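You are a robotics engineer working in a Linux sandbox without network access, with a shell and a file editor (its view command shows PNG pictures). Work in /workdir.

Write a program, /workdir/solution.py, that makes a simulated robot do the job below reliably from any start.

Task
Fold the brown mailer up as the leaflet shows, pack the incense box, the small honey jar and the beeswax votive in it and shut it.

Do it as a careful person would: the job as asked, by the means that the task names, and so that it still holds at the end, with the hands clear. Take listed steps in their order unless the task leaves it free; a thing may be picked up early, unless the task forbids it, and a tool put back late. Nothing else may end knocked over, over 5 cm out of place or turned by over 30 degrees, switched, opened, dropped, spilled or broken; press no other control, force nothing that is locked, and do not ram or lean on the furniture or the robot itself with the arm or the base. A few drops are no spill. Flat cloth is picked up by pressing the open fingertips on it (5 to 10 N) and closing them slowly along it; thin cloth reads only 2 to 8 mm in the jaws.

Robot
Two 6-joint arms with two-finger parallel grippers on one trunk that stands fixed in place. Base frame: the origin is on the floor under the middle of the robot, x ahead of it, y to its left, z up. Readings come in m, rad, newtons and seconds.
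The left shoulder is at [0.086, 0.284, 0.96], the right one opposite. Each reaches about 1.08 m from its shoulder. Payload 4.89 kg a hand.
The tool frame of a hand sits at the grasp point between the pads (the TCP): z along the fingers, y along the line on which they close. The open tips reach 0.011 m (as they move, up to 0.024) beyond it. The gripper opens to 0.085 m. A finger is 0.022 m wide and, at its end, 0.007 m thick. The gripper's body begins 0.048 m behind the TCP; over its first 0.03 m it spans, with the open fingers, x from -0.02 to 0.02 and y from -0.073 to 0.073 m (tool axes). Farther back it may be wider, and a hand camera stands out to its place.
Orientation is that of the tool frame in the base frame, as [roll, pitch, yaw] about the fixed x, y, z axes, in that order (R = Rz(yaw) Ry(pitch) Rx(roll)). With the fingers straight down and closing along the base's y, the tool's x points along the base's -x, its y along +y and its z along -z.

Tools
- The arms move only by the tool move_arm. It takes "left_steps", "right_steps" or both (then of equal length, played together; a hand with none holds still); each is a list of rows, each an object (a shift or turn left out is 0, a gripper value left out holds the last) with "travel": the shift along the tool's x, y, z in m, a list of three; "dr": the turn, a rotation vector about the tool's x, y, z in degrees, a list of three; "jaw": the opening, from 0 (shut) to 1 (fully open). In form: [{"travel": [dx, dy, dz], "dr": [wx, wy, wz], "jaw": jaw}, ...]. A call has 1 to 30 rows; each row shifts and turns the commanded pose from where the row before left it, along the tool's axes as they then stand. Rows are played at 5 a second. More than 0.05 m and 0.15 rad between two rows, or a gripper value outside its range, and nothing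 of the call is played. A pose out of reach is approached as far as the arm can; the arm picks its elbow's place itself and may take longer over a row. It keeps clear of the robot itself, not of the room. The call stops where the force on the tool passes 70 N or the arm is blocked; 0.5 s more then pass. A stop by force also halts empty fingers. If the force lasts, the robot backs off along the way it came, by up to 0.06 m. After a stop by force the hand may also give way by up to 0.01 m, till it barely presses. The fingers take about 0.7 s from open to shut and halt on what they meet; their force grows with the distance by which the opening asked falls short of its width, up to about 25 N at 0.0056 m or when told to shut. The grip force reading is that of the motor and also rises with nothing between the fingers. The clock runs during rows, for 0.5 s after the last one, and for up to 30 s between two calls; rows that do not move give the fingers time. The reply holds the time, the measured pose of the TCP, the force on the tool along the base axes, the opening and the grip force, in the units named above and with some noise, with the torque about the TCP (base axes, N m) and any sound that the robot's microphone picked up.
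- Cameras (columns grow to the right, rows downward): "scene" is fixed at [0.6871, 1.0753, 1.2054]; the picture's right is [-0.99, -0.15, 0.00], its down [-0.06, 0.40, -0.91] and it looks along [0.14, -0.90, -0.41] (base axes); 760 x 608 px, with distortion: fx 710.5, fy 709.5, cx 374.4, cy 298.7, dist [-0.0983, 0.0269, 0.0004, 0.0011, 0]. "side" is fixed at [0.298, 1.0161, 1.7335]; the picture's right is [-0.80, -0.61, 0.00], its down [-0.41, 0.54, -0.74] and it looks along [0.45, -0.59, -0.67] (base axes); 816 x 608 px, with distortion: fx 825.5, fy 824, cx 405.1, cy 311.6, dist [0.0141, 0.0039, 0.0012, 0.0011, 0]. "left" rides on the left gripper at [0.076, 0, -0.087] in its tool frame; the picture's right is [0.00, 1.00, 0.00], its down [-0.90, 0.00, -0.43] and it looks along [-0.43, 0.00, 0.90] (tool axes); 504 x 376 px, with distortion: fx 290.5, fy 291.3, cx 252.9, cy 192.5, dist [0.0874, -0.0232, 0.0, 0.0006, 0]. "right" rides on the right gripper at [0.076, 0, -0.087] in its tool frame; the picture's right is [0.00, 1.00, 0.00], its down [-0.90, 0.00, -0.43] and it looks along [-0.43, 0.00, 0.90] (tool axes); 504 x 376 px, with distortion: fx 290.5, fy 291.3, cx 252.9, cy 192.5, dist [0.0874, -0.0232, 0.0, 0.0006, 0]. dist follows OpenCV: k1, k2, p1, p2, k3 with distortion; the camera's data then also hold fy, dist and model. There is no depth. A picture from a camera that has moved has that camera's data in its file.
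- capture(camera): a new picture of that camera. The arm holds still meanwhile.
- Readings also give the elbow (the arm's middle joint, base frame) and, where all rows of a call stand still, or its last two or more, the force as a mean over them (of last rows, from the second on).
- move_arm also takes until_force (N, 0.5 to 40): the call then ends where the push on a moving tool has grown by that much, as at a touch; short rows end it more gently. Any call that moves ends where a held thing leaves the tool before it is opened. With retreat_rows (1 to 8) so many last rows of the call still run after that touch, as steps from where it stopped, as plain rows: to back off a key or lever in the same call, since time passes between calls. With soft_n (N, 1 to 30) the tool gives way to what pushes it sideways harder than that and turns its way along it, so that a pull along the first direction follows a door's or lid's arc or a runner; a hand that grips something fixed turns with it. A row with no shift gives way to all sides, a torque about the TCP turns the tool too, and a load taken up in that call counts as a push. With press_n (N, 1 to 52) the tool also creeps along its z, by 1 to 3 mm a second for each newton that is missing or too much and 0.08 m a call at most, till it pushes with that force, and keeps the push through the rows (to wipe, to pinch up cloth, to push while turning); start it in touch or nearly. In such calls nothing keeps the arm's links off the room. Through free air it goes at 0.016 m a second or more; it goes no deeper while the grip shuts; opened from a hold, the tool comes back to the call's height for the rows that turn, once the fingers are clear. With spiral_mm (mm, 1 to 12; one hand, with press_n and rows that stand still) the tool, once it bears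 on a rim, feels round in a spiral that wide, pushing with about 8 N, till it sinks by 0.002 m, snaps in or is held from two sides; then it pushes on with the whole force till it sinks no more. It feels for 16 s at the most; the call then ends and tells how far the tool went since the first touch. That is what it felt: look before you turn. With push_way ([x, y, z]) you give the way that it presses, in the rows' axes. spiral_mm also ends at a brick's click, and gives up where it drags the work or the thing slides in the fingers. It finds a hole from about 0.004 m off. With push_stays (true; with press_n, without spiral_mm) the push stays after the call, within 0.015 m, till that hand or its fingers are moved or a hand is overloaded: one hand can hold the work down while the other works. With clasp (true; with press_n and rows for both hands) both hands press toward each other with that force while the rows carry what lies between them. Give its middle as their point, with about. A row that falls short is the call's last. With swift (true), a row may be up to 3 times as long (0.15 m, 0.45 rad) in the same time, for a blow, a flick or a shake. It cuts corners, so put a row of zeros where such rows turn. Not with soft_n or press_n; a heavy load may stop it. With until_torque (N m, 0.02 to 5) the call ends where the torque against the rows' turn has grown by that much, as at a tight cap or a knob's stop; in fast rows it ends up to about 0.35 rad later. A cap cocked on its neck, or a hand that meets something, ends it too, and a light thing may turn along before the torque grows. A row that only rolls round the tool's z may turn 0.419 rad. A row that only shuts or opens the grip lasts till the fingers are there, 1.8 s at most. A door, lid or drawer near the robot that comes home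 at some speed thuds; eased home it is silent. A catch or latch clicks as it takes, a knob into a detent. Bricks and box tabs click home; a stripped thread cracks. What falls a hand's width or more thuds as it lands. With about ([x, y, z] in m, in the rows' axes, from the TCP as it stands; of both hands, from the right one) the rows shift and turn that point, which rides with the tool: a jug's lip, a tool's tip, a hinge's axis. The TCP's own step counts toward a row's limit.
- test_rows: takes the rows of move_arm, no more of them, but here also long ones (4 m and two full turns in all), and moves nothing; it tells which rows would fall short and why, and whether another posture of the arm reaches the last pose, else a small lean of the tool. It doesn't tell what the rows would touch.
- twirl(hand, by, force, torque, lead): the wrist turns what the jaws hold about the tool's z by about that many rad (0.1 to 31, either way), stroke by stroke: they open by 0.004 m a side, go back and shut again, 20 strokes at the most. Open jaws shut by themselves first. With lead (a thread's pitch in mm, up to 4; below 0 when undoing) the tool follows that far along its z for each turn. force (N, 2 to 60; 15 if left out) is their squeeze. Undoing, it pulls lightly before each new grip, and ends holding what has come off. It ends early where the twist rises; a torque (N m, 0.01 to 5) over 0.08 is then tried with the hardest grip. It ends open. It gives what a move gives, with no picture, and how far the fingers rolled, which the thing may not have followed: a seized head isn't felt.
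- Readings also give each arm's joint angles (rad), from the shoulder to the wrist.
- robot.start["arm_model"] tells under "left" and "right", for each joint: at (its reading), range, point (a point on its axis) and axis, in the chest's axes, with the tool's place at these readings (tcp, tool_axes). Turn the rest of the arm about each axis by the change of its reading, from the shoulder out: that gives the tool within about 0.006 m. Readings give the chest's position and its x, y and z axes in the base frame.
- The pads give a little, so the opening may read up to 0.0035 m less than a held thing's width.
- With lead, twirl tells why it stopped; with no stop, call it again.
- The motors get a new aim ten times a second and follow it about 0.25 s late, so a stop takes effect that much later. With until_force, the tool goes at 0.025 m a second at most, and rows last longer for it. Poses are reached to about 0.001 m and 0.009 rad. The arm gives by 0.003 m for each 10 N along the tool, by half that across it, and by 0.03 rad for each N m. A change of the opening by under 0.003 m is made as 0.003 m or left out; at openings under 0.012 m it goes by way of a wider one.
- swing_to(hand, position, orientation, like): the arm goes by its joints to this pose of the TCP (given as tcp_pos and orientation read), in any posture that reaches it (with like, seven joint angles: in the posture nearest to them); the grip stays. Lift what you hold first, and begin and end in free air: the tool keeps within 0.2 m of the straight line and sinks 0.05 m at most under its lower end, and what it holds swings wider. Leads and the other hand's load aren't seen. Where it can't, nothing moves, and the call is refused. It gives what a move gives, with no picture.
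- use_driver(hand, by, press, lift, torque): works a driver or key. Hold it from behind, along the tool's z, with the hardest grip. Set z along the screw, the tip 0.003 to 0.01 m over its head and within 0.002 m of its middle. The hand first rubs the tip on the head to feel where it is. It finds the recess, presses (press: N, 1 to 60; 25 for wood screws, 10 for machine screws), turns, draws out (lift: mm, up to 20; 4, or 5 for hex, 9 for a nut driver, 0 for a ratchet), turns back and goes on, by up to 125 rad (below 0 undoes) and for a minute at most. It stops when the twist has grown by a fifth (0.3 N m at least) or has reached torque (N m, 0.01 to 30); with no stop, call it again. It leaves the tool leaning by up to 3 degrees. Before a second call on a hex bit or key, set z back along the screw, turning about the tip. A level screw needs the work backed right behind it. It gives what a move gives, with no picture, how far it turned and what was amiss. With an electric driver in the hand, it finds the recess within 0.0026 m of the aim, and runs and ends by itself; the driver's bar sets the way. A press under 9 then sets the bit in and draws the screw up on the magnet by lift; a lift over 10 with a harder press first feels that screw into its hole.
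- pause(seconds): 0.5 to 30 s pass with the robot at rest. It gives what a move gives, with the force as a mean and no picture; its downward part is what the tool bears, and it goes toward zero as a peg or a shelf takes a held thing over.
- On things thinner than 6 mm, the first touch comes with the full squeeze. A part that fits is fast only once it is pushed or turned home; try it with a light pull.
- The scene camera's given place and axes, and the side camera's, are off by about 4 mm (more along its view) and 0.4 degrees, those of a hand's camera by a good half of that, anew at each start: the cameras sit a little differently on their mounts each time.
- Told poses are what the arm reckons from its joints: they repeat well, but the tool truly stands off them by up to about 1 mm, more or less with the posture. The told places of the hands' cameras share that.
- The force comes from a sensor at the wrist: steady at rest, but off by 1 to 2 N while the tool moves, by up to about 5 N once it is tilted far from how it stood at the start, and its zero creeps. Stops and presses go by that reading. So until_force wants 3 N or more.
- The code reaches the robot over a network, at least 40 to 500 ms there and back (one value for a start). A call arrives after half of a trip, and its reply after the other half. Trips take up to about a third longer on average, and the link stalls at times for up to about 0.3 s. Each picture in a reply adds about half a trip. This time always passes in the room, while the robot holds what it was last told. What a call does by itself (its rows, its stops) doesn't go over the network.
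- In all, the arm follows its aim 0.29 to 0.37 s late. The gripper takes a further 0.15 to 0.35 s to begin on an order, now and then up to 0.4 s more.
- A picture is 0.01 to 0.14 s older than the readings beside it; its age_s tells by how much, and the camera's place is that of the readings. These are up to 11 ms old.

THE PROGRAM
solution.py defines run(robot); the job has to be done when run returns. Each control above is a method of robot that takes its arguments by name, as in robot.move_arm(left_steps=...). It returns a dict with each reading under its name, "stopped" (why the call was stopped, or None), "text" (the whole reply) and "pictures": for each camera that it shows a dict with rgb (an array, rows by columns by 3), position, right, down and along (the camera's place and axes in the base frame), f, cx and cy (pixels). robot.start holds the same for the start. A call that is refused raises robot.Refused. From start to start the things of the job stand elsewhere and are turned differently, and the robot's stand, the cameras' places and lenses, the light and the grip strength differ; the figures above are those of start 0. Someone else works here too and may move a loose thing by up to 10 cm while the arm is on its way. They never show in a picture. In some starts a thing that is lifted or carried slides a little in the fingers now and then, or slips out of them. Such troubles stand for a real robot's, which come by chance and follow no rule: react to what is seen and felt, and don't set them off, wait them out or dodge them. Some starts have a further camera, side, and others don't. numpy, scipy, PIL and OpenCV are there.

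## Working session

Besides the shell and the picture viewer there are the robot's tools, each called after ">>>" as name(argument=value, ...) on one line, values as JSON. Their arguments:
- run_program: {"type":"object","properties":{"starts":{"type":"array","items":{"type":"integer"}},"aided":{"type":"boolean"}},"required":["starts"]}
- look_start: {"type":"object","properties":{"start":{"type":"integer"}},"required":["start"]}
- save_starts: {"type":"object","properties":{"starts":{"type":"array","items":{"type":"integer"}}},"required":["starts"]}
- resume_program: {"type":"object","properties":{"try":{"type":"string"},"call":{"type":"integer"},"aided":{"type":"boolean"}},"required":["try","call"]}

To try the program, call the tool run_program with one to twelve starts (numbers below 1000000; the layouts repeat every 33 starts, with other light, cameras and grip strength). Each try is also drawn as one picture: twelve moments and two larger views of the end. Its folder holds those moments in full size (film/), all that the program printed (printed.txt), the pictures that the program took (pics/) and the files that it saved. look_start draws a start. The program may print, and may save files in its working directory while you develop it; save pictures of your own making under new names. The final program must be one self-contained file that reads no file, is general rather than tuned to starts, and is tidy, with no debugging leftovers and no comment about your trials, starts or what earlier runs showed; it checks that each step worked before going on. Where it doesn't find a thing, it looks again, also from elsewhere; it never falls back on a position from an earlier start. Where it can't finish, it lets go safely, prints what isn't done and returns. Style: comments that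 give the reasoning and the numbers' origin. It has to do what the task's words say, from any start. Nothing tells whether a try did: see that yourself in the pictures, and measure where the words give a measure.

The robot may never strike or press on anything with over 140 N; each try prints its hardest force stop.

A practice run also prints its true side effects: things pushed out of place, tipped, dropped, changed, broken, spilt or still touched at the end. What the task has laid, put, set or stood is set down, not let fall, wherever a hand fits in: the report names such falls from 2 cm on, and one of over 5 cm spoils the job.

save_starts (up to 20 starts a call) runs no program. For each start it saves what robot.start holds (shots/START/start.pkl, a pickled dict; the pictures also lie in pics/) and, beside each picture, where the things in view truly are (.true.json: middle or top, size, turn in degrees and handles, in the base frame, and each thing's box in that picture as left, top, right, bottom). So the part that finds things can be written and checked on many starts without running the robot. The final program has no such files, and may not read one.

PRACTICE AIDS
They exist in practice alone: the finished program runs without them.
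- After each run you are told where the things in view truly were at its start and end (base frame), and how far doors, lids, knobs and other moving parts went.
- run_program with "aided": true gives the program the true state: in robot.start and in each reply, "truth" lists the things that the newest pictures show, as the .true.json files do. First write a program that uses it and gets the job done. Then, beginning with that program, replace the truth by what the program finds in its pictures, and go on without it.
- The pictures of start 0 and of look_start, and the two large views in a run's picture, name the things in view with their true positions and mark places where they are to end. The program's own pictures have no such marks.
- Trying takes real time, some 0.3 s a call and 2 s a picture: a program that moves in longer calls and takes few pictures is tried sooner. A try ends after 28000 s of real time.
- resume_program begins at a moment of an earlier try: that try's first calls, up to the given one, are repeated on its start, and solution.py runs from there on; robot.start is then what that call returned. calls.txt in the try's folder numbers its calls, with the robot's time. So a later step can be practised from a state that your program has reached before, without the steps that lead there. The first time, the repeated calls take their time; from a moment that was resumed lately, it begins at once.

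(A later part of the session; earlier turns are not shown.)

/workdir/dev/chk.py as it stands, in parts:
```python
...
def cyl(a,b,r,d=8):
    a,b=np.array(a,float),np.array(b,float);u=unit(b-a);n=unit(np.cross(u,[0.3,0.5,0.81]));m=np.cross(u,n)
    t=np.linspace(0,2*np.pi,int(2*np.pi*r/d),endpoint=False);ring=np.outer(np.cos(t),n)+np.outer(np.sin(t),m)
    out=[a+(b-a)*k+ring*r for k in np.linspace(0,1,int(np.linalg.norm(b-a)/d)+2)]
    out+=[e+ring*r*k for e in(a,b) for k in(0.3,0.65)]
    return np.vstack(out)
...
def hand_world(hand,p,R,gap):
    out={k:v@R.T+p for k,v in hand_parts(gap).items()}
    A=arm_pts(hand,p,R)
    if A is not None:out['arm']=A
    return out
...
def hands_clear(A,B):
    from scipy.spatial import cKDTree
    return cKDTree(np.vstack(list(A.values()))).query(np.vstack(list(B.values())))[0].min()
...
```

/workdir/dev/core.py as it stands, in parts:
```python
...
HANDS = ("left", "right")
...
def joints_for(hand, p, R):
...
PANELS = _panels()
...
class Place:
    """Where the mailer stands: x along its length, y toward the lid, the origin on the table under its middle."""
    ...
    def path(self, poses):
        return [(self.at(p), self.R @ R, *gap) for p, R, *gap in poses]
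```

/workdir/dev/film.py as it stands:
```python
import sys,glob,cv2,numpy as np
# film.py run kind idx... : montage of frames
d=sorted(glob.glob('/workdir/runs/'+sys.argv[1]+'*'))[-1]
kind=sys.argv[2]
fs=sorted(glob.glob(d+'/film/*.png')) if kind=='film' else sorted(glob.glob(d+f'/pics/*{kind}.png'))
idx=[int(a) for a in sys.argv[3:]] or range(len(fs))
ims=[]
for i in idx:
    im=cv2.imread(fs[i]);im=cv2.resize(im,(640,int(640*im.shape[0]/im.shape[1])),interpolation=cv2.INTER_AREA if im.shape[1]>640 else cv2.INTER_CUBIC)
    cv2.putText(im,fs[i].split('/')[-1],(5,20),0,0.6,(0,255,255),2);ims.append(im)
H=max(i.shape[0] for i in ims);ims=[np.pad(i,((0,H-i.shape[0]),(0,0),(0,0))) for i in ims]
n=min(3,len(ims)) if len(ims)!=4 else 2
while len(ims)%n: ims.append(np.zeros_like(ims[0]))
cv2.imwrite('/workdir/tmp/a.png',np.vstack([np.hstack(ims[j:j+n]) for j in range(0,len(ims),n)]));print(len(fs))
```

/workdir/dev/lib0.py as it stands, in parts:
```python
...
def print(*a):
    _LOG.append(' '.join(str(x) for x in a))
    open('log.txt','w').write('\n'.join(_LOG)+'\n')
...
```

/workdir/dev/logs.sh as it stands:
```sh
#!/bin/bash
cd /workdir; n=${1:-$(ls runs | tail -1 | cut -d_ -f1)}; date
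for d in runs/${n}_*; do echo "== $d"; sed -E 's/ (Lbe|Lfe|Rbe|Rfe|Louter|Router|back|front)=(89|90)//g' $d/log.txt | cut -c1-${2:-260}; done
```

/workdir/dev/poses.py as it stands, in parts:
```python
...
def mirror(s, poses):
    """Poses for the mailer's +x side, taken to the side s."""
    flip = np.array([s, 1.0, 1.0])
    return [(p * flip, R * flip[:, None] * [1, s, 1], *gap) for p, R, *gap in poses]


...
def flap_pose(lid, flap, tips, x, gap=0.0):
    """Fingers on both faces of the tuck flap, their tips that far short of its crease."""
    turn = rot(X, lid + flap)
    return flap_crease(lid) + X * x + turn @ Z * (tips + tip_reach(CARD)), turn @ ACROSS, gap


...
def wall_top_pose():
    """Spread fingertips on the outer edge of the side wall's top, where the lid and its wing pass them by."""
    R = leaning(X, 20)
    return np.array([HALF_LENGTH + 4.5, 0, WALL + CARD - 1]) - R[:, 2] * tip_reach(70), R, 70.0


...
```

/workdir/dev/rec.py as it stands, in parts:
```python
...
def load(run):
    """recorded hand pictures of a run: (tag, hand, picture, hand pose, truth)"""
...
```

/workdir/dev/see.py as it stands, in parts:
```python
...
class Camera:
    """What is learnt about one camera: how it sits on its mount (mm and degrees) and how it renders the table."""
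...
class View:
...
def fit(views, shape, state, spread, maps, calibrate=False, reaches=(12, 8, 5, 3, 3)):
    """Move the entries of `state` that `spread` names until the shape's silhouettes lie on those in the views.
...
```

```bash
cd /workdir && dev/logs.sh 041 220
```

```text
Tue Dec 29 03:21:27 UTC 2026
== runs/041_start16
=== find #0
found #8 t=9 (843,246,88) err(1.4,-5.0,-0.2) z=744.1 edge=595 [0. 0. 0. 0. 0. 0.] [0. 0. 0. 0. 0. 0.] hon err[ 0.  -4.8] tilt 0 vot err[ 2.1 -5.4] tilt 0
=== clear #8
park incense box ('right', np.float64(113.39722429791618), 10, 42.0) at [ 680.  -240.   744.1] #8 t=9 box off(-1,5,0) tilt 0 
   0.93 0.93 incense box 713 -171 114
   0.93 0.93 incense box 713 -171 114
close look at incense box #12 t=17 box off(-1,5,0) tilt 0  inc err[-1.   2.9] tilt 0
gripped incense box #15 t=24 box off(-1,5,0) tilt 0  | r F[2 0 1] e[0 1 1] g41.3
set incense box 0.3 #18 t=31 box off(-1,5,0) tilt 0  | r F[1 0 3] e[0 0 0] g41.3
park honey jar ('left', -170.0, 10, 46.0) at [950.  495.  744.1] #20 t=34 box off(-1,5,0) tilt 0 
   0.80 0.80 honey jar 923 434 0
close look at honey jar #24 t=42 box off(-1,5,0) tilt 0  hon err[-0.6 -2. ] tilt 0
gripped honey jar #27 t=48 box off(-1,5,0) tilt 0  | l F[0 0 0] e[0 1 0] g45.2
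set honey jar 0.4 #30 t=54 box off(-1,5,0) tilt 0  | l F[0 0 0] e[0 0 0] g45.2
=== lay #32
pressed #36 t=64 box off(-1,5,0) tilt 0  | l F[-2  2  9] e[0 1 6] g0.0
   fit 487 0.57
   fit 489 0.57
   fit 562 0.64
   fit 561 0.64
   fit 566 0.61
   fit 569 0.62
Traceback (most recent call last):
  File "solution.py", line 1564, in run
    step()
    ~~~~^^
  File "solution.py", line 1131, in lay_lid_forward
    self.look()
    ~~~~~~~~~^^
  File "solution.py", line 901, in look
    raise Trouble("the mailer is lost from sight")
<run_path>.Trouble: the mailer is lost from sight

== runs/041_start27
=== find #0
found #8 t=8 (720,-338,-72) err(-0.3,-0.4,0.1) z=739.0 edge=597 [0. 0. 0. 0. 0. 0.] [0. 0. 0. 0. 0. 0.]
=== clear #8
park honey jar ('left', 160.0, 10, 46.0) at [667. 210. 739.] #8 t=8 
   0.61 0.61 honey jar 783 -24 0
close look at honey jar #12 t=17  hon err[1.1 0.8] tilt 0
gripped honey jar #15 t=23  | l F[ 0  0 -1] e[-1  0  0] g45.9
set honey jar -0.4 #18 t=29  | l F[1 0 0] e[0 0 0] g45.9
park votive ('left', 160.0, 30, 42.0) at [907. 180. 739.] #20 t=32 
   0.61 0.61 votive 923 -62 0
close look at votive #24 t=38  vot err[ 2.6 -0.1] tilt 0
gripped votive #27 t=44  | l F[-1  1 -1] e[-2 -1  0] g40.8
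set votive -2.8 #30 t=51  | l F[0 1 0] e[0 0 0] g40.8
=== lay #32
pressed #36 t=61  | r F[-1 -1 13] e[1 0 6] g0.0
   fit 788 0.74
look #42 t=70 (710,-133,-76) err(-1.0,1.4,-0.0) 
calibrated 0.87 #50 t=81 (711,-133,-76) err(0.1,0.7,0.4) z=741.5 edge=597 [-1.6 -0.6  2.7 -0.1  0.2 -0.3] [-1.3  3.5 -3.2  0.1  0.3 -0.3]
pressed #55 t=90  | l F[ 0 -2 12] e[2 0 7] g0.0 | r F[ 0  0 11] e[1 0 5] g0.0
   fit 802 0.91
look #61 t=98 (717,-131,-21) err(0.6,0.6,0.1) 
pressed #65 t=104  | l F[-2 -2 11] e[2 0 6] g0.0 | r F[ 1  0 11] e[1 0 6] g0.0
   fit 46 0.06
   fit 672 0.94
look #71 t=112 (730,-131,19) err(0.5,1.2,0.5) 
pressed #76 t=119  | l F[ 0  1 12] e[1 0 7] g0.0 | r F[ 0  0 13] e[1 0 7] g0.0
   fit 768 0.90
look #82 t=128 (748,-114,69) err(0.1,0.9,0.4) 
pressed #87 t=134  | l F[ 2  0 12] e[2 0 6] g0.0 | r F[ 0 -2 13] e[ 1 -1  7] g0.0
   fit 774 0.90
look #93 t=142 (790,-103,89) err(-0.3,1.7,0.6) 
pressed #98 t=149  | l F[ 0 -2 12] e[ 2 -1  7] g0.0 | r F[ 0 -1 13] e[1 0 8] g0.0
   fit 765 0.89
look #104 t=154 (795,-101,90) err(0.2,1.3,-0.1) 
=== back #104
pressed #109 t=165  | l F[-3  1 28] e[ 3  1 17] g0.0
bent #113 t=179 back=125 lid=9 flap=3 | l F[-3  1 28] e[ 3  1 17] g0.0 | r F[-1  0  0] e[-1  1  1] g0.0
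bent #121 t=194 back=163 Lbe=-79 Rbe=-79 | l F[ 0  1 25] e[ 3  1 17] g0.0 | r F[ 2 -3 32] e[ 5  1 19] g0.0
   fit 661 0.88
look #128 t=206 (797,-100,90) err(1.0,0.8,0.4) back=95/94 Lbe=-39/-39 Rbe=-40/-39
=== turn #128
flap gripped #131 t=215 box off(6,0,1) tilt 0 flap=-3 | r F[-1  0  0] e[0 1 1] g2.7
   fit 146 0.41
   fit 213 0.51
   fit 346 0.58
   fit 561 0.87
look #141 t=231 (613,-99,-90) err(1.3,0.3,0.4) back=87/85
=== front #141
pressed #146 t=242  | l F[-4  0 29] e[ 2  0 14] g0.0
bent #153 t=258 front=163 Lfe=-78 Rfe=-78 | l F[-1 -1 28] e[ 2 -1 14] g0.0 | r F[ 4 -4 26] e[ 3  0 15] g0.0
   fit 444 0.91
look #160 t=269 (615,-99,-89) err(1.2,1.2,0.2) front=94/92 Lfe=-40/-38 Rfe=-40/-38
=== turn2 #160
=== ears1 #160
pressed #165 t=278  | r F[-1 -1 18] e[ 0 -1  9] g0.0
ear #168 t=290 back=84 Lbe=153 | l F[-2  1 -1] e[0 0 0] g0.0 | r F[-1  0 18] e[ 0 -1  9] g0.0
ear #172 t=303 back=84 front=87 Lbe=82 Lfe=152 | l F[ 0  2 -3] e[ 0  0 -1] g0.0 | r F[-1 -1 19] e[ 0 -1  9] g0.0
   fit 319 0.58
   fit 516 0.88
look #178 t=314 (615,-99,-89) err(1.0,0.8,0.2) front=94/86 back=85/84 Lfe=84/82 Lbe=83/82
=== ears2 #178
pressed #184 t=324  | l F[-2  1 19] e[ 2 -1  9] g0.0
ear #187 t=337 Rbe=153 | l F[-2  0 19] e[ 2 -1  9] g0.0 | r F[-2 -1  0] e[-1  0  0] g0.0
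ear #191 t=350 Rbe=82 Rfe=152 | l F[ 0  0 18] e[ 2 -1  9] g0.0 | r F[ 1 -1 -1] e[-1 -1  0] g0.0
   fit 529 0.90
look #197 t=361 (615,-98,-89) err(1.5,0.6,0.2) front=94/85 Rfe=84/82 Rbe=83/82
=== sides #197
pressed #202 t=370  | l F[-2  3 19] e[1 0 9] g0.0
side over #205 t=378 Rinner=11 Rtop=85 | l F[-2  3 19] e[1 0 9] g0.0 | r F[-1  0  2] e[-2 -1  0] g0.0
   STOP: 388.2 stopped in row 16 (right hand): the held thing left the tool ['run', 'fold_sides', 'roll_side', 'play']
rolled #209 t=389 Rinner=68 Rtop=90 | l F[ 2 -1 18] e[ 2 -1  8] g0.0 | r F[-1  1  0] e[-1  0  0] g26.9
pinched #210 t=391 Rinner=109 Rtop=71 | r F[-1 -3  2] e[ 0 -1  1] g9.5
down 6 #211 t=392 Rinner=109 Rtop=71 | r F[-5 -4 24] e[ 0  0 11] g9.2
   text: 393.4 ['heard: click, click']
down 11 #212 t=393 Rinner=99 Rtop=81 | r F[-6 -5 30] e[ 0  0 13] g9.5
side over #218 t=408 back=88 Linner=10 Ltop=86 Rinner=99 Rtop=82 | l F[0 2 0] e[0 0 0] g0.0 | r F[ 0 -2  5] e[1 0 2] g9.2
rolled #221 t=417 back=88 Linner=60 Ltop=99 Rinner=99 Rtop=82 | l F[-1 -3  1] e[-1  0  0] g27.5 | r F[1 0 4] e[0 0 2] g9.2
pinched #222 t=419 back=87 Linner=107 Ltop=73 Rinner=99 Rtop=82 | l F[ 0 -2  7] e[0 1 1] g9.2
down 6 #223 t=420 back=87 Linner=106 Ltop=74 Rinner=99 Rtop=82 | l F[-6  2 26] e[ 0  0 11] g9.2
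   text: 421.6 ['heard: click, click']
down 11 #224 t=422 back=88 Linner=99 Ltop=81 Rinner=99 Rtop=82 | l F[-4  2 31] e[ 1  0 13] g9.5
   fit 268 0.95
look #231 t=428 (617,-97,-89) err(1.6,0.7,0.2)/89/90/90/90 Ltop=90/81 Linner=90/98/90/90/90 Rtop=90/81 Rinner=90/98
=== back on #231
flap gripped #234 t=438 box off(-3,-1,-0) tilt 0  | r F[ 1 -1  0] e[0 0 0] g2.7
   fit 572 0.88
look #240 t=447 (697,-100,-90) err(-1.2,1.3,0.2) Ltop=89/81 Linner=90/98 Rtop=90/81 Rinner=90/98
=== incense box #240
pack incense box ('right', np.float64(-157.15191502017353), 10.0, 42.0) #240 t=447 
   0.92 0.92 incense box 947 -571 23
   0.92 0.92 incense box 947 -571 23
   0.37 0.37 incense box 964 -578 113
close look at incense box #244 t=455  inc err[1.  2.1] tilt 0
gripped incense box #247 t=461  | r F[0 0 1] e[0 0 0] g41.5
   STOP: 465.7 stopped in row 21 (right hand): the held thing left the tool ['run', '<lambda>', 'pack', 'carry']
slip #248 t=466  inc err[ 250.  -324.9] tilt 0
   fit 553 0.88
look #254 t=474 (697,-100,-90) err(-1.2,1.4,0.1) Ltop=89/81 Linner=90/98 Rtop=90/81 Rinner=90/98 inc err[ 250.  -324.9] tilt 0
   0.90 0.90 incense box 698 -246 -0
   0.63 0.63 incense box 685 -232 88
   0.21 0.21 incense box 698 -245 55
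Traceback (most recent call last):
  File "solution.py", line 1564, in run
    step()
    ~~~~^^
  File "solution.py", line 1327, in <lambda>
    *((n, lambda n=n: self.pack(n)) for n in PACKING),
                      ~~~~~~~~~^^^
  File "solution.py", line 1072, in pack
    self.park(name, lambda spots: abs(spots[:, 1] - self.lane) < 260)
    ~~~~~~~~~^^^^^^^^^^^^^^^^^^^^^^^^^^^^^^^^^^^^^^^^^^^^^^^^^^^^^^^^
  File "solution.py", line 1042, in park
    raise Trouble(f"the {name} can't be brought to a free spot")
<run_path>.Trouble: the incense box can't be brought to a free spot

== runs/041_start3
=== find #0
found #8 t=10 (749,257,-100) err(-2.3,-1.2,0.2) z=740.9 edge=596 [0. 0. 0. 0. 0. 0.] [0. 0. 0. 0. 0. 0.]
=== clear #8
park incense box ('right', np.float64(156.90488132498496), 10, 42.0) at [ 756.  -240.   740.9] #8 t=10 box off(2,1,-0) tilt 0 
   0.90 0.90 incense box 815 -128 -23
   0.90 0.90 incense box 815 -128 157
close look at incense box #12 t=20 box off(2,1,-0) tilt 0  inc err[-1.5 -3.1] tilt 0
gripped incense box #15 t=28 box off(2,1,-0) tilt 0  | r F[0 0 1] e[0 0 1] g41.0
set incense box 1.0 #18 t=35 box off(2,1,-0) tilt 0  | r F[-1  0  1] e[0 0 0] g41.0
park honey jar ('left', -170.0, 10, 46.0) at [816.  540.  740.9] #20 t=39 box off(2,1,-0) tilt 0 
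   0.77 0.77 honey jar 859 470 0
close look at honey jar #24 t=47 box off(2,1,-0) tilt 0  hon err[-2.1 -0.3] tilt 0
gripped honey jar #27 t=54 box off(2,1,-0) tilt 0  | l F[-1  0  0] e[0 0 0] g45.7
set honey jar -0.1 #30 t=61 box off(2,1,-0) tilt 0  | l F[0 0 1] e[0 0 0] g45.7
=== lay #32
pressed #37 t=74 box off(2,1,-0) tilt 0  | l F[-2  0 12] e[ 2 -1  6] g0.0
   fit 847 0.79
look #43 t=83 (710,123,-97) err(-0.9,-2.8,0.2) 
calibrated 0.86 #51 t=97 (711,125,-97) err(0.0,-0.9,0.0) z=741.3 edge=596 [ 0.4  0.6  1.5 -0.1 -0.1 -0. ] [ 1.4 -1.8  1.1 -0.2  0.2  0.1]
pressed #55 t=108  | l F[-1  0 11] e[1 0 6] g0.0 | r F[-3 -1 12] e[ 1 -1  6] g0.0
   fit 814 0.92
look #61 t=118 (711,129,-154) err(-0.2,-0.5,-0.3) 
pressed #65 t=126  | l F[-1  0 12] e[0 0 7] g0.0 | r F[-2 -1 11] e[ 1 -1  6] g0.0
   fit 42 0.06
   fit 654 0.94
look #71 t=136 (723,131,-195) err(-0.2,-0.5,-0.2) 
pressed #75 t=144  | l F[-3  1 11] e[0 1 7] g0.0 | r F[-3 -1 12] e[1 0 6] g0.0
   fit 59 0.07
   fit 680 0.88
look #81 t=154 (741,118,-240) err(0.0,-1.2,0.1) 
pressed #85 t=162  | l F[-1 -1 10] e[0 1 7] g0.0 | r F[-2  1 11] e[1 0 6] g0.0
   fit 776 0.91
look #91 t=172 (791,102,-269) err(-0.5,-1.0,-0.4) 
=== back #91
pressed #96 t=185  | r F[-5  1 29] e[ 1 -1 16] g0.0
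bent #101 t=202 back=125 lid=8 | l F[-1  0  0] e[-1  0  2] g0.0 | r F[-3  1 29] e[ 1 -1 16] g0.0
bent #108 t=218 back=162 Lbe=-77 Rbe=-77 | l F[ 3  1 23] e[ 3  0 15] g0.0 | r F[-2  1 27] e[ 1 -1 16] g0.0
   fit 633 0.86
look #115 t=234 (791,102,-270) err(0.0,-0.5,0.4) back=96/95 Lbe=-39/-39 Rbe=-39/-39
=== turn #115
flap gripped #118 t=245 box off(6,0,-0) tilt 0 flap=-4 | l F[-1  0  1] e[0 1 2] g2.9
   fit 130 0.37
   fit 182 0.49
   fit 335 0.58
   fit 540 0.84
look #128 t=264 (609,100,-90) err(1.2,-0.1,0.2) back=86/84
flap gripped #131 t=277  | l F[-1  0  0] e[0 1 1] g2.9
   fit 262 0.53
   fit 457 0.83
look #137 t=286 (613,99,-90) err(0.7,-0.5,0.2) 
=== front #137
pressed #142 t=300  | r F[-4  2 30] e[ 1  0 14] g0.0
bent #149 t=318 front=163 Lfe=-78 Rfe=-78 | l F[ 2  3 26] e[ 3 -1 14] g0.0 | r F[-1  5 29] e[ 1  0 14] g0.0
   fit 432 0.87
look #156 t=331 (614,99,-91) err(0.4,-0.3,0.3) front=94/94 Lfe=-40/-40 Rfe=-40/-40
=== turn2 #156
=== ears1 #156
pressed #162 t=344  | l F[ 0  2 20] e[ 1 -1 10] g0.0
ear #165 t=359 Rbe=151 | l F[ 0  2 20] e[ 1 -1 10] g0.0 | r F[-2  1  0] e[-1 -1  0] g0.0
ear #169 t=373 front=88 Rbe=85 Rfe=154 | l F[ 0  2 20] e[ 1 -1 10] g0.0 | r F[1 1 0] e[-1 -1 -1] g0.0
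   fit 474 0.83
look #175 t=387 (614,99,-91) err(0.3,-0.2,-0.5) front=94/88 Rfe=84/85 Rbe=82/85
=== ears2 #175
pressed #180 t=399  | r F[-3  1 18] e[0 0 9] g0.0
ear #183 t=413 Lbe=152 | l F[0 1 0] e[-1  0  1] g0.0 | r F[-2  1 18] e[0 0 9] g0.0
ear #187 t=427 Lbe=84 Lfe=156 | l F[0 2 0] e[-1 -1  1] g0.0 | r F[-3  1 18] e[0 0 9] g0.0
   fit 462 0.80
look #193 t=439 (614,98,-91) err(1.1,-0.6,-0.5) front=94/88 Lfe=84/86 Lbe=87/84
=== sides #193
pressed #198 t=451  | r F[-4 -1 19] e[-1 -1  9] g0.0
side over #201 t=461 Linner=11 Ltop=83 | l F[1 1 2] e[-2 -1  1] g0.0 | r F[-2 -1 19] e[ 0 -1  9] g0.0
rolled #204 t=471 Linner=64 Ltop=94 | l F[0 3 4] e[-1  0  2] g25.9 | r F[-1 -2 19] e[ 0 -1  9] g0.0
pinched #205 t=473 Linner=110 Ltop=70 | l F[0 4 4] e[-2  1  2] g9.7
down 6 #206 t=475 Linner=110 Ltop=70 | l F[-6  6 25] e[-2  1 11] g9.7
   text: 476.5 ['heard: click, click']
down 11 #207 t=476 Linner=99 Ltop=81 | l F[-7  6 32] e[-1  1 14] g9.7
side over #213 t=493 back=88 Linner=99 Ltop=82 Rinner=10 Rtop=84 | l F[0 0 5] e[-2  0  2] g9.4 | r F[-1  1  2] e[-2 -1  1] g0.0
rolled #216 t=504 back=88 Linner=99 Ltop=82 Rinner=59 Rtop=99 | l F[0 0 5] e[-2  0  2] g9.4 | r F[0 2 2] e[-2  0  1] g28.1
pinched #217 t=506 back=88 Linner=99 Ltop=82 Rinner=106 Rtop=74 | r F[-2  2  7] e[-2 -1  3] g9.7
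down 6 #218 t=508 back=88 Linner=99 Ltop=82 Rinner=105 Rtop=75 | r F[-8 -2 26] e[-2 -1 12] g9.7
   text: 509.1 ['heard: click, click']
down 11 #219 t=509 back=88 Linner=99 Ltop=82 Rinner=99 Rtop=82 | r F[-6  0 32] e[-1 -1 15] g9.7
   fit 267 0.93
look #226 t=518 (614,97,-90) err(0.4,-0.7,-0.5)/89/90/90/90 Ltop=90/81 Linner=90/98/90/90/90 Rtop=90/83 Rinner=90/97
=== back on #226
flap gripped #229 t=530 box off(-2,1,0) tilt 1  | l F[0 0 0] e[-2  0  1] g2.9
   fit 522 0.82
look #235 t=540 (693,100,-90) err(-1.6,-0.9,-0.0) Ltop=90/81 Linner=90/98 Rtop=89/83 Rinner=90/97
=== incense box #235
pack incense box ('right', -180.0, 10.0, 42.0) #235 t=540 
   0.80 0.80 incense box 755 -241 -0
close look at incense box #239 t=549  inc err[-1.2 -0.5] tilt 0
gripped incense box #242 t=557  | r F[-1  1  2] e[-2 -1  2] g41.0
set incense box 2.0 #245 t=568  | r F[-1  0  0] e[0 0 0] g41.0
pushed #249 t=578 box off(2,4,0) tilt 0  inc in[-56.   4.  16.] yaw 90 tilt 0 | r F[-1 -1  0] e[0 0 0] g0.0
   fit 571 0.87
look #254 t=586 (693,104,-90) err(-2.0,-0.0,-0.1) Ltop=90/81 Linner=90/98 Rtop=88/83 Rinner=90/97
=== votive #254
pack votive ('left', -170.0, 10.0, 42.0) #254 t=586 
   0.59 0.59 votive 937 481 0
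close look at votive #258 t=595  vot err[ 0.6 -0.4] tilt 0
gripped votive #261 t=602  | l F[-1 -1  3] e[1 0 1] g40.7
set votive 0.7 #264 t=614  | l F[-1  0  1] e[0 0 0] g40.7
   fit 580 0.88
look #270 t=624 (694,104,-90) err(-2.4,0.1,0.0) Ltop=89/81 Linner=90/98 Rtop=87/83 Rinner=90/97 inc in[-59.   3.  16.] yaw 91 tilt 0 vot in[ 0. 16. 20.] yaw 82 tilt 0
=== honey jar #270
pack honey jar ('left', -160.0, 10.0, 46.0) #270 t=624 
   0.78 0.80 honey jar 817 540 0
close look at honey jar #274 t=634  hon err[-0.6 -0. ] tilt 0
gripped honey jar #277 t=641  | l F[-1  0  1] e[ 1 -1  2] g45.7
set honey jar 1.8 #280 t=654  | l F[-1 -1  1] e[0 0 0] g45.7
   fit 574 0.86
look #286 t=664 (693,104,-90) err(-2.8,0.0,-0.0) Ltop=88/81 Linner=90/98 Rinner=90/97 hon in[ 49. -14.  22.] yaw 107 tilt 0
=== left wing #286
lid held #290 t=679  | r F[1 0 0] e[0 0 0] g2.9
wing over #293 t=688 Lwing=168 | l F[0 2 0] e[ 0 -1  0] g0.0 | r F[ 1 -1  0] e[0 0 0] g2.9
   fit 556 0.87
look #300 t=703 (691,104,-90) err(-2.2,-0.1,0.0) Lwing=95/92 Ltop=87/81 Linner=90/98 Rinner=90/97
=== right wing #300
lid held #304 t=717  | l F[-1  0  0] e[1 0 0] g3.2
wing over #307 t=728 Rwing=163 | l F[0 0 0] e[1 0 0] g3.2 | r F[-3  1 -1] e[-1  0 -1] g0.0
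   fit 577 0.91
look #314 t=743 (689,104,-90) err(-2.9,-1.0,-0.1) lid=5/-0 Ltop=87/81 Linner=90/98 Rwing=92/91 Rinner=90/97
=== flap #314
pressed #319 t=757 box off(3,1,0) tilt 0  | r F[-3  1 20] e[1 1 9] g72.4
   text: 769.3 ['the left forearm leant on something, up to 9 N']
flap bent #323 t=771 box off(4,1,-1) tilt 0 back=85 lid=-10 flap=109 | l F[-1  2  6] e[-1 -1  1] g2.9 | r F[-2  0 20] e[1 1 9] g72.4
   STOP: 777.7 stopped in row 2 (right hand): the held thing left the tool ['<module>', 'run', 'bend_flap', 'lift']
   fit 644 0.95
look #331 t=785 (691,104,-90) err(-2.2,-1.0,0.5) lid=3/-1 flap=59/60 Ltop=86/81 Linner=90/98 Rinner=90/97
=== shut #331
pressed #336 t=800  | r F[-2  2 20] e[1 1 9] g72.4
wings in #338 t=806 lid=37 | l F[0 0 3] e[-1  0  1] g73.1 | r F[-2  1 20] e[1 1 9] g72.4
   STOP: 810.2 stopped in row 10 (left hand): the held thing left the tool ['<module>', 'run', 'shut', 'play']
astride #340 t=812 lid=49 flap=106 | l F[-4  0  4] e[0 0 0] g35.3 | r F[-3  3 23] e[1 1 9] g72.7
flap in #341 t=813 lid=65 flap=107 | l F[-2  1  3] e[-1  0  0] g35.6 | r F[-2  4 22] e[1 1 9] g72.7
home #342 t=817 lid=92 flap=88 | l F[-1  2 10] e[0 0 3] g51.1 | r F[-2  3 23] e[1 1 9] g72.7
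   STOP: 818.0 stopped in row 2 (right hand): the held thing left the tool ['<module>', 'run', 'shut', 'lift']
   fit 598 0.97
look #348 t=825 (691,104,-91) err(-2.0,-0.9,-0.5) lid=83/92 flap=92/88 Linner=90/98 Rinner=90/97
=== aside #348
=== END
```

View /workdir/runs/041_start3/film.png

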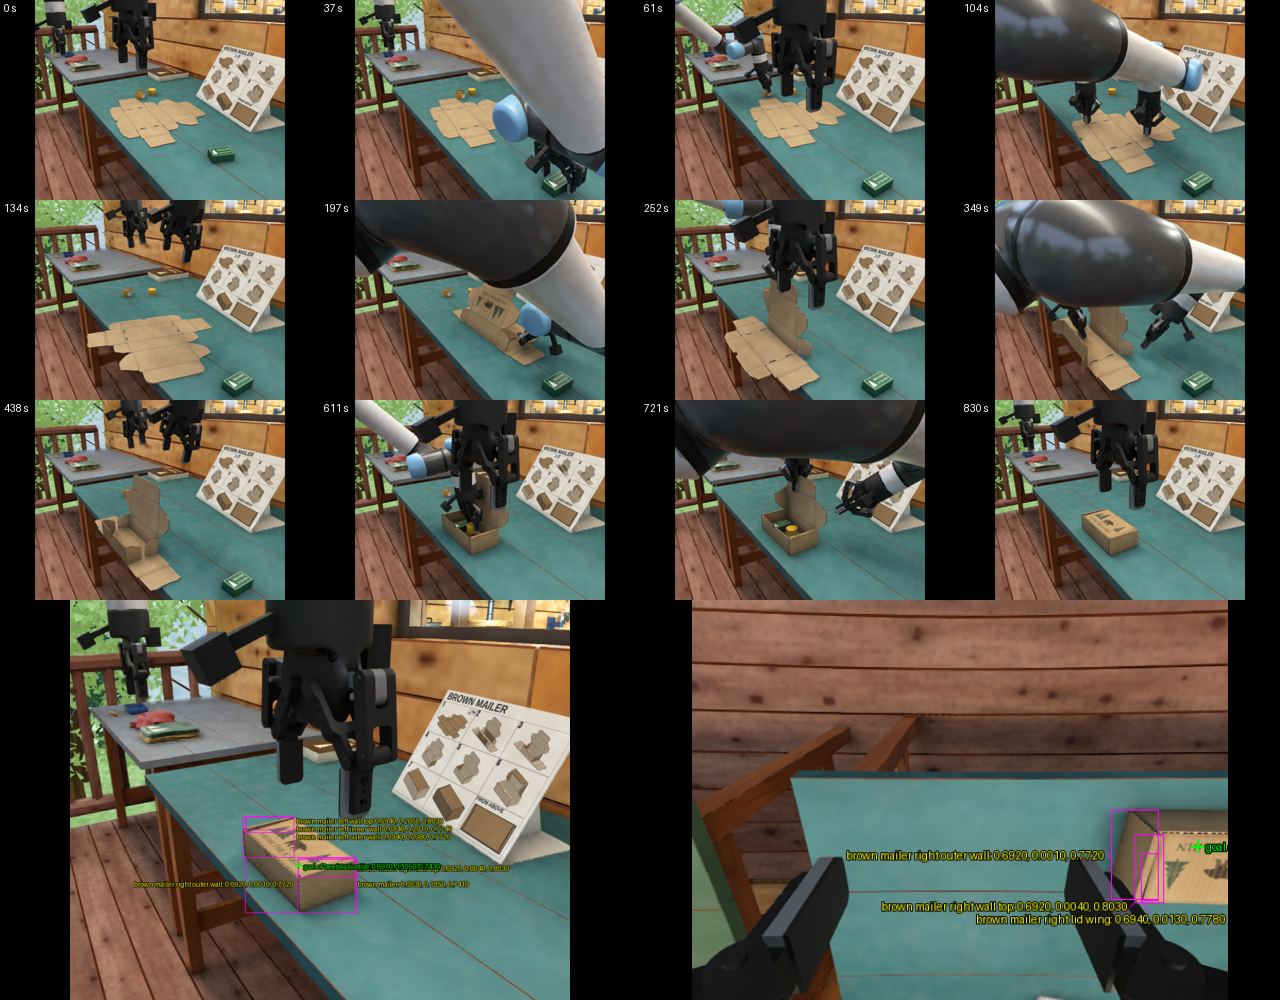

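```bash
cd /workdir
cp dev/job.py dev/job_041.py; ls runs/041_start27/film runs/041_start27; tail -12 runs/041_start27/calls.txt | cut -c1-200; cat runs/041_start27/printed.txt | tail; python3 dev/film.py 041_start27 right -5 -4 -3 -2
```

```text
runs/041_start27:
calls.txt
film
film.png
log.txt
pics
printed.txt
rec.pkl
solution.py
states.json

runs/041_start27/film:
00_0s.png
01_29s.png
02_53s.png
03_80s.png
04_108s.png
05_138s.png
06_162s.png
07_209s.png
08_261s.png
09_329s.png
10_410s.png
11_481s.png
251 472.9 s move_arm
252 473.7 s move_arm
253 473.8 s capture
254 473.9 s capture
255 476.3 s move_arm
256 477.1 s move_arm
257 477.2 s capture
258 477.3 s capture
259 480.3 s move_arm
260 481.2 s move_arm
261 481.2 s capture
262 481.3 s capture
23
```

View /workdir/tmp/a.png

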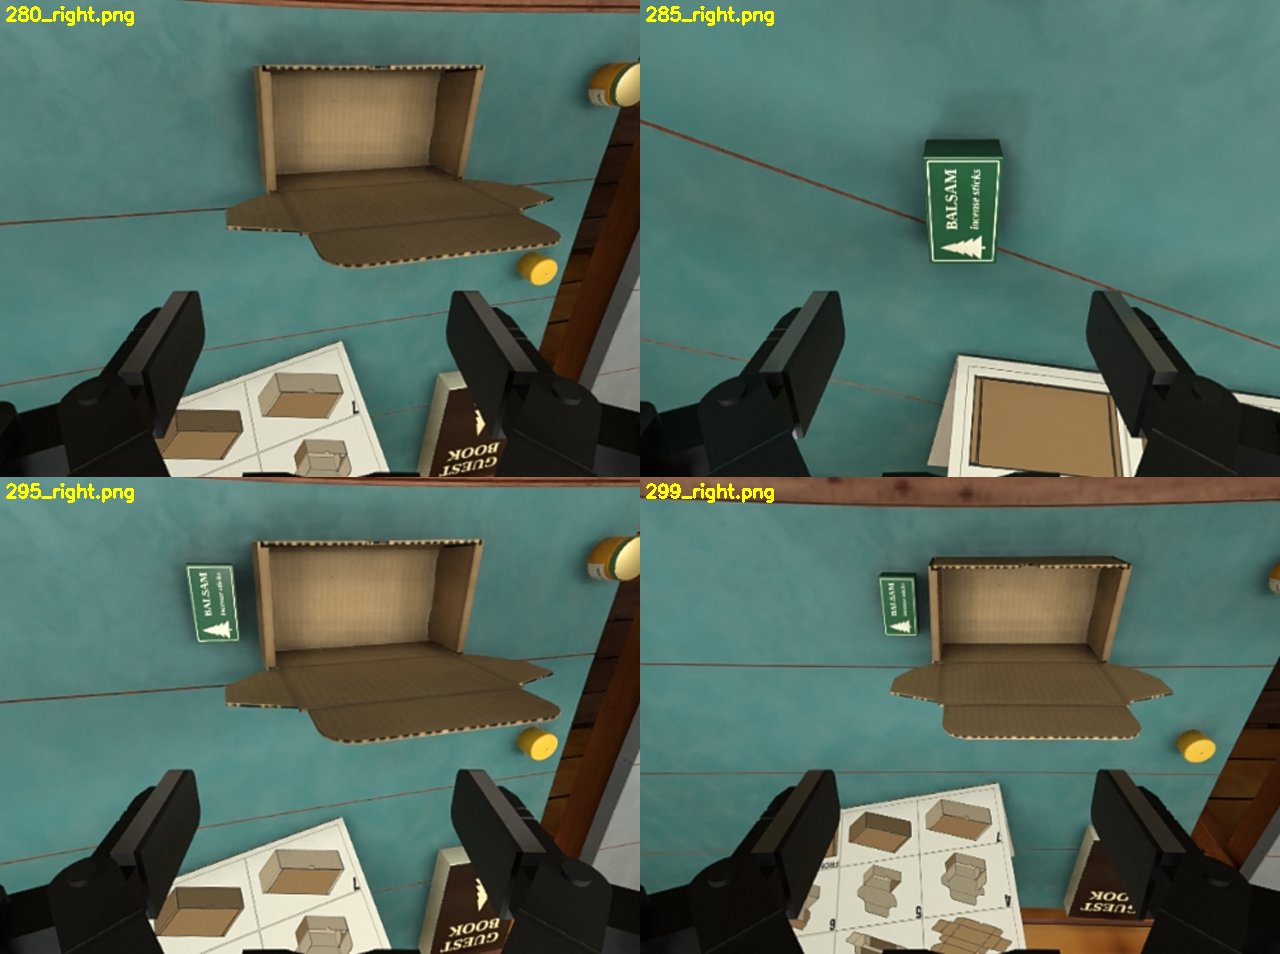

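```bash
cd /workdir && cat > tmp/h.py <<'E'
import sys;sys.path.insert(0,'/workdir/dev')
src=''.join(open(f'/workdir/dev/{n}.py').read() for n in ('core','see','poses','job','chk'))
exec(src);from rec import load
np.set_printoptions(precision=1,suppress=True,linewidth=200)
E
cat > tmp/t20.py <<'E'
exec(open('/workdir/tmp/h.py').read())
from scipy.spatial import cKDTree
P=Place(691,104,-90)
hold=P.path(mirror(1,[wall_top_pose()]))[0]
for k in (0,.5,.7,.8,.9,1):
    pose=P.path(mirror(-1,[flap_pose(-20*k,114*k,22,0)]))[0]
    L=hand_world('left',*pose);R=hand_world('right',*hold)
    q=joints_for('left',*pose[:2]);A=L['arm']
    n=len(cyl([0,0,0],[392,0,0],45,16))
    fore=A[:n]
    print(k,q.round(2),'arms',hands_clear(L,R).round(),'own',{k:cKDTree(v).query(fore)[0].min().round() for k,v in L.items() if k in('cam','body','block')},'fore lo',fore.min(0),fore.max(0), 'x axis',pose[1][:,0])
E
python3 tmp/t20.py; grep -n "leant" runs/*/log.txt | head; python3 dev/film.py 041_start3 left -7 -6 -5 -3 -2 -1
```

```text
0 [ 0.2  0.7  1.2  1.8  1.6 -1.3] arms 84.0 own {'body': np.float64(99.0), 'block': np.float64(183.0), 'cam': np.float64(112.0)} fore lo [ 296.5  209.  1148.2] [ 694.7  390.8 1337.1] x axis [-0.  1.  0.]
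0.5 [ 0.3  0.6  1.8  3.2  1.8 -1.3] arms 58.0 own {'body': np.float64(78.0), 'block': np.float64(167.0), 'cam': np.float64(99.0)} fore lo [242.1 203.6 997.2] [ 561.1  379.6 1346.2] x axis [-0.  1.  0.]
0.7 [ 0.4  0.8  1.9  3.7  1.9 -1.4] arms 50.0 own {'body': np.float64(71.0), 'block': np.float64(149.0), 'cam': np.float64(70.0)} fore lo [290.3 194.5 906.8] [ 551.1  352.6 1291.4] x axis [-0.  1.  0.]
0.8 [ 0.4  0.9  1.8  4.   1.9 -1.5] arms 46.0 own {'body': np.float64(65.0), 'block': np.float64(143.0), 'cam': np.float64(67.0)} fore lo [319.6 188.2 858.4] [ 556.3  337.8 1251.5] x axis [-0.  1.  0.]
0.9 [ 0.4  1.   1.8  4.2  1.9 -1.5] arms 44.0 own {'body': np.float64(55.0), 'block': np.float64(139.0), 'cam': np.float64(65.0)} fore lo [347.3 181.4 809.7] [ 568.5  325.1 1206.6] x axis [-0.  1.  0.]
1 [ 0.4  1.1  1.6  4.4  1.9 -1.6] arms 44.0 own {'body': np.float64(47.0), 'block': np.float64(134.0), 'cam': np.float64(58.0)} fore lo [371.3 174.9 761.9] [ 587.5  316.2 1159.7] x axis [-0.  1.  0.]
runs/041_start3/log.txt:126:   text: 769.3 ['the left forearm leant on something, up to 9 N']
29
```

View /workdir/tmp/a.png

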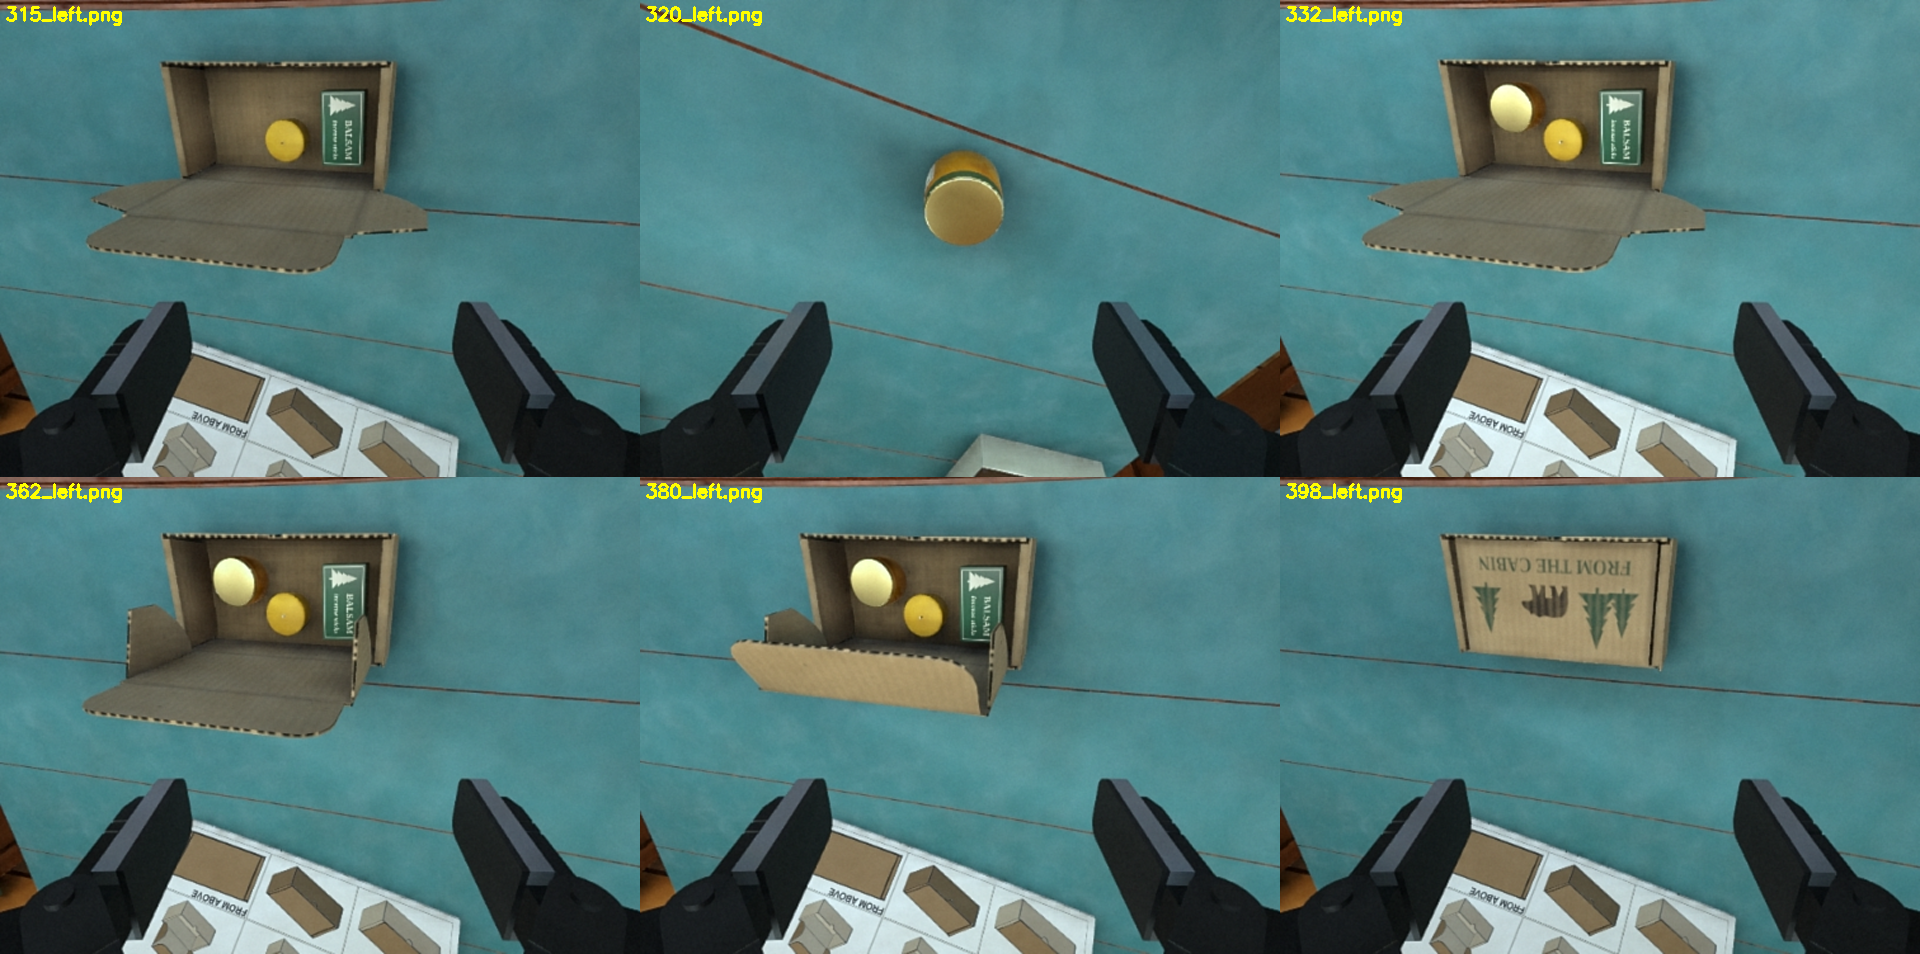

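```bash
cd /workdir && cat > tmp/t21.py <<'E'
exec(open('/workdir/tmp/h.py').read())
import time
def pairs(run):
    rec=load(run);cams={h:Camera() for h in HANDS};out=[]
    for r in rec[:2]:View(r[2],cams[r[1]],r[3])
    for a,b in zip(rec,rec[1:]):
        if a[1]=='left' and b[1]=='right' and b[0]==a[0]+1 and abs(a[3][0][1]-b[3][0][1]-230)<3:
            c={h:Camera() for h in HANDS}
            for r in(a,b):c[r[1]].table_colour=cams[r[1]].table_colour;c[r[1]].mount=r[6]
            out.append((a[0],[View(r[2],c[r[1]],r[3]) for r in(a,b)],b[4],a[5]))
    return out
if __name__=='__main__':
  rng=np.random.default_rng(0)
  D=[p for r in('041_start3','041_start27') for p in pairs(r) if 'back wall' in p[3]][::2]
  for reaches in((12,8,5,3,3),(30,20,12,8,5,3,3),(45,30,20,12,8,5,3,3),(30,30,20,20,12,8,5,3,3)):
    rng=np.random.default_rng(0);res=[];t=time.time()
    for n,views,T,M in D:
        m=T['brown mailer'];S=dict(M,x=m['centre'][0]*1000,y=m['centre'][1]*1000,yaw=m['yaw'])
        S['back wall']=T['back wall']['now'] if 'back wall' in T and n>300 else 88
        folds={k:2.0 if S.get(k) in(None,90.0) else 8.0 for k in PANELS if k in S or k=='lid'}
        for i in range(3):
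            s=dict(S);s['x']+=rng.normal()*10;s['y']+=rng.normal()*10;s['yaw']+=rng.normal()*4
            if folds['back wall']>2:s['back wall']+=rng.normal()*6
            f,a,sh=fit(views,mailer_shape,s,{'x':15,'y':15,'yaw':5,**folds},card_maps,reaches=reaches)
            res.append((sh,np.hypot(f['x']-S['x'],f['y']-S['y'])))
    res=np.array(res);print(reaches,len(res),(res[:,0]>.75).mean().round(2),'bad accepted',((res[:,0]>.65)&(res[:,1]>3.5)).sum(),(time.time()-t)/len(res))
E
python3 tmp/t21.py
```

```text
(12, 8, 5, 3, 3) 39 0.56 bad accepted 0 0.10034424219376002
(30, 20, 12, 8, 5, 3, 3) 39 0.79 bad accepted 2 0.14696543644636106
(45, 30, 20, 12, 8, 5, 3, 3) 39 0.85 bad accepted 2 0.1749122081658779
(30, 30, 20, 20, 12, 8, 5, 3, 3) 39 0.79 bad accepted 2 0.19402364584115836
```

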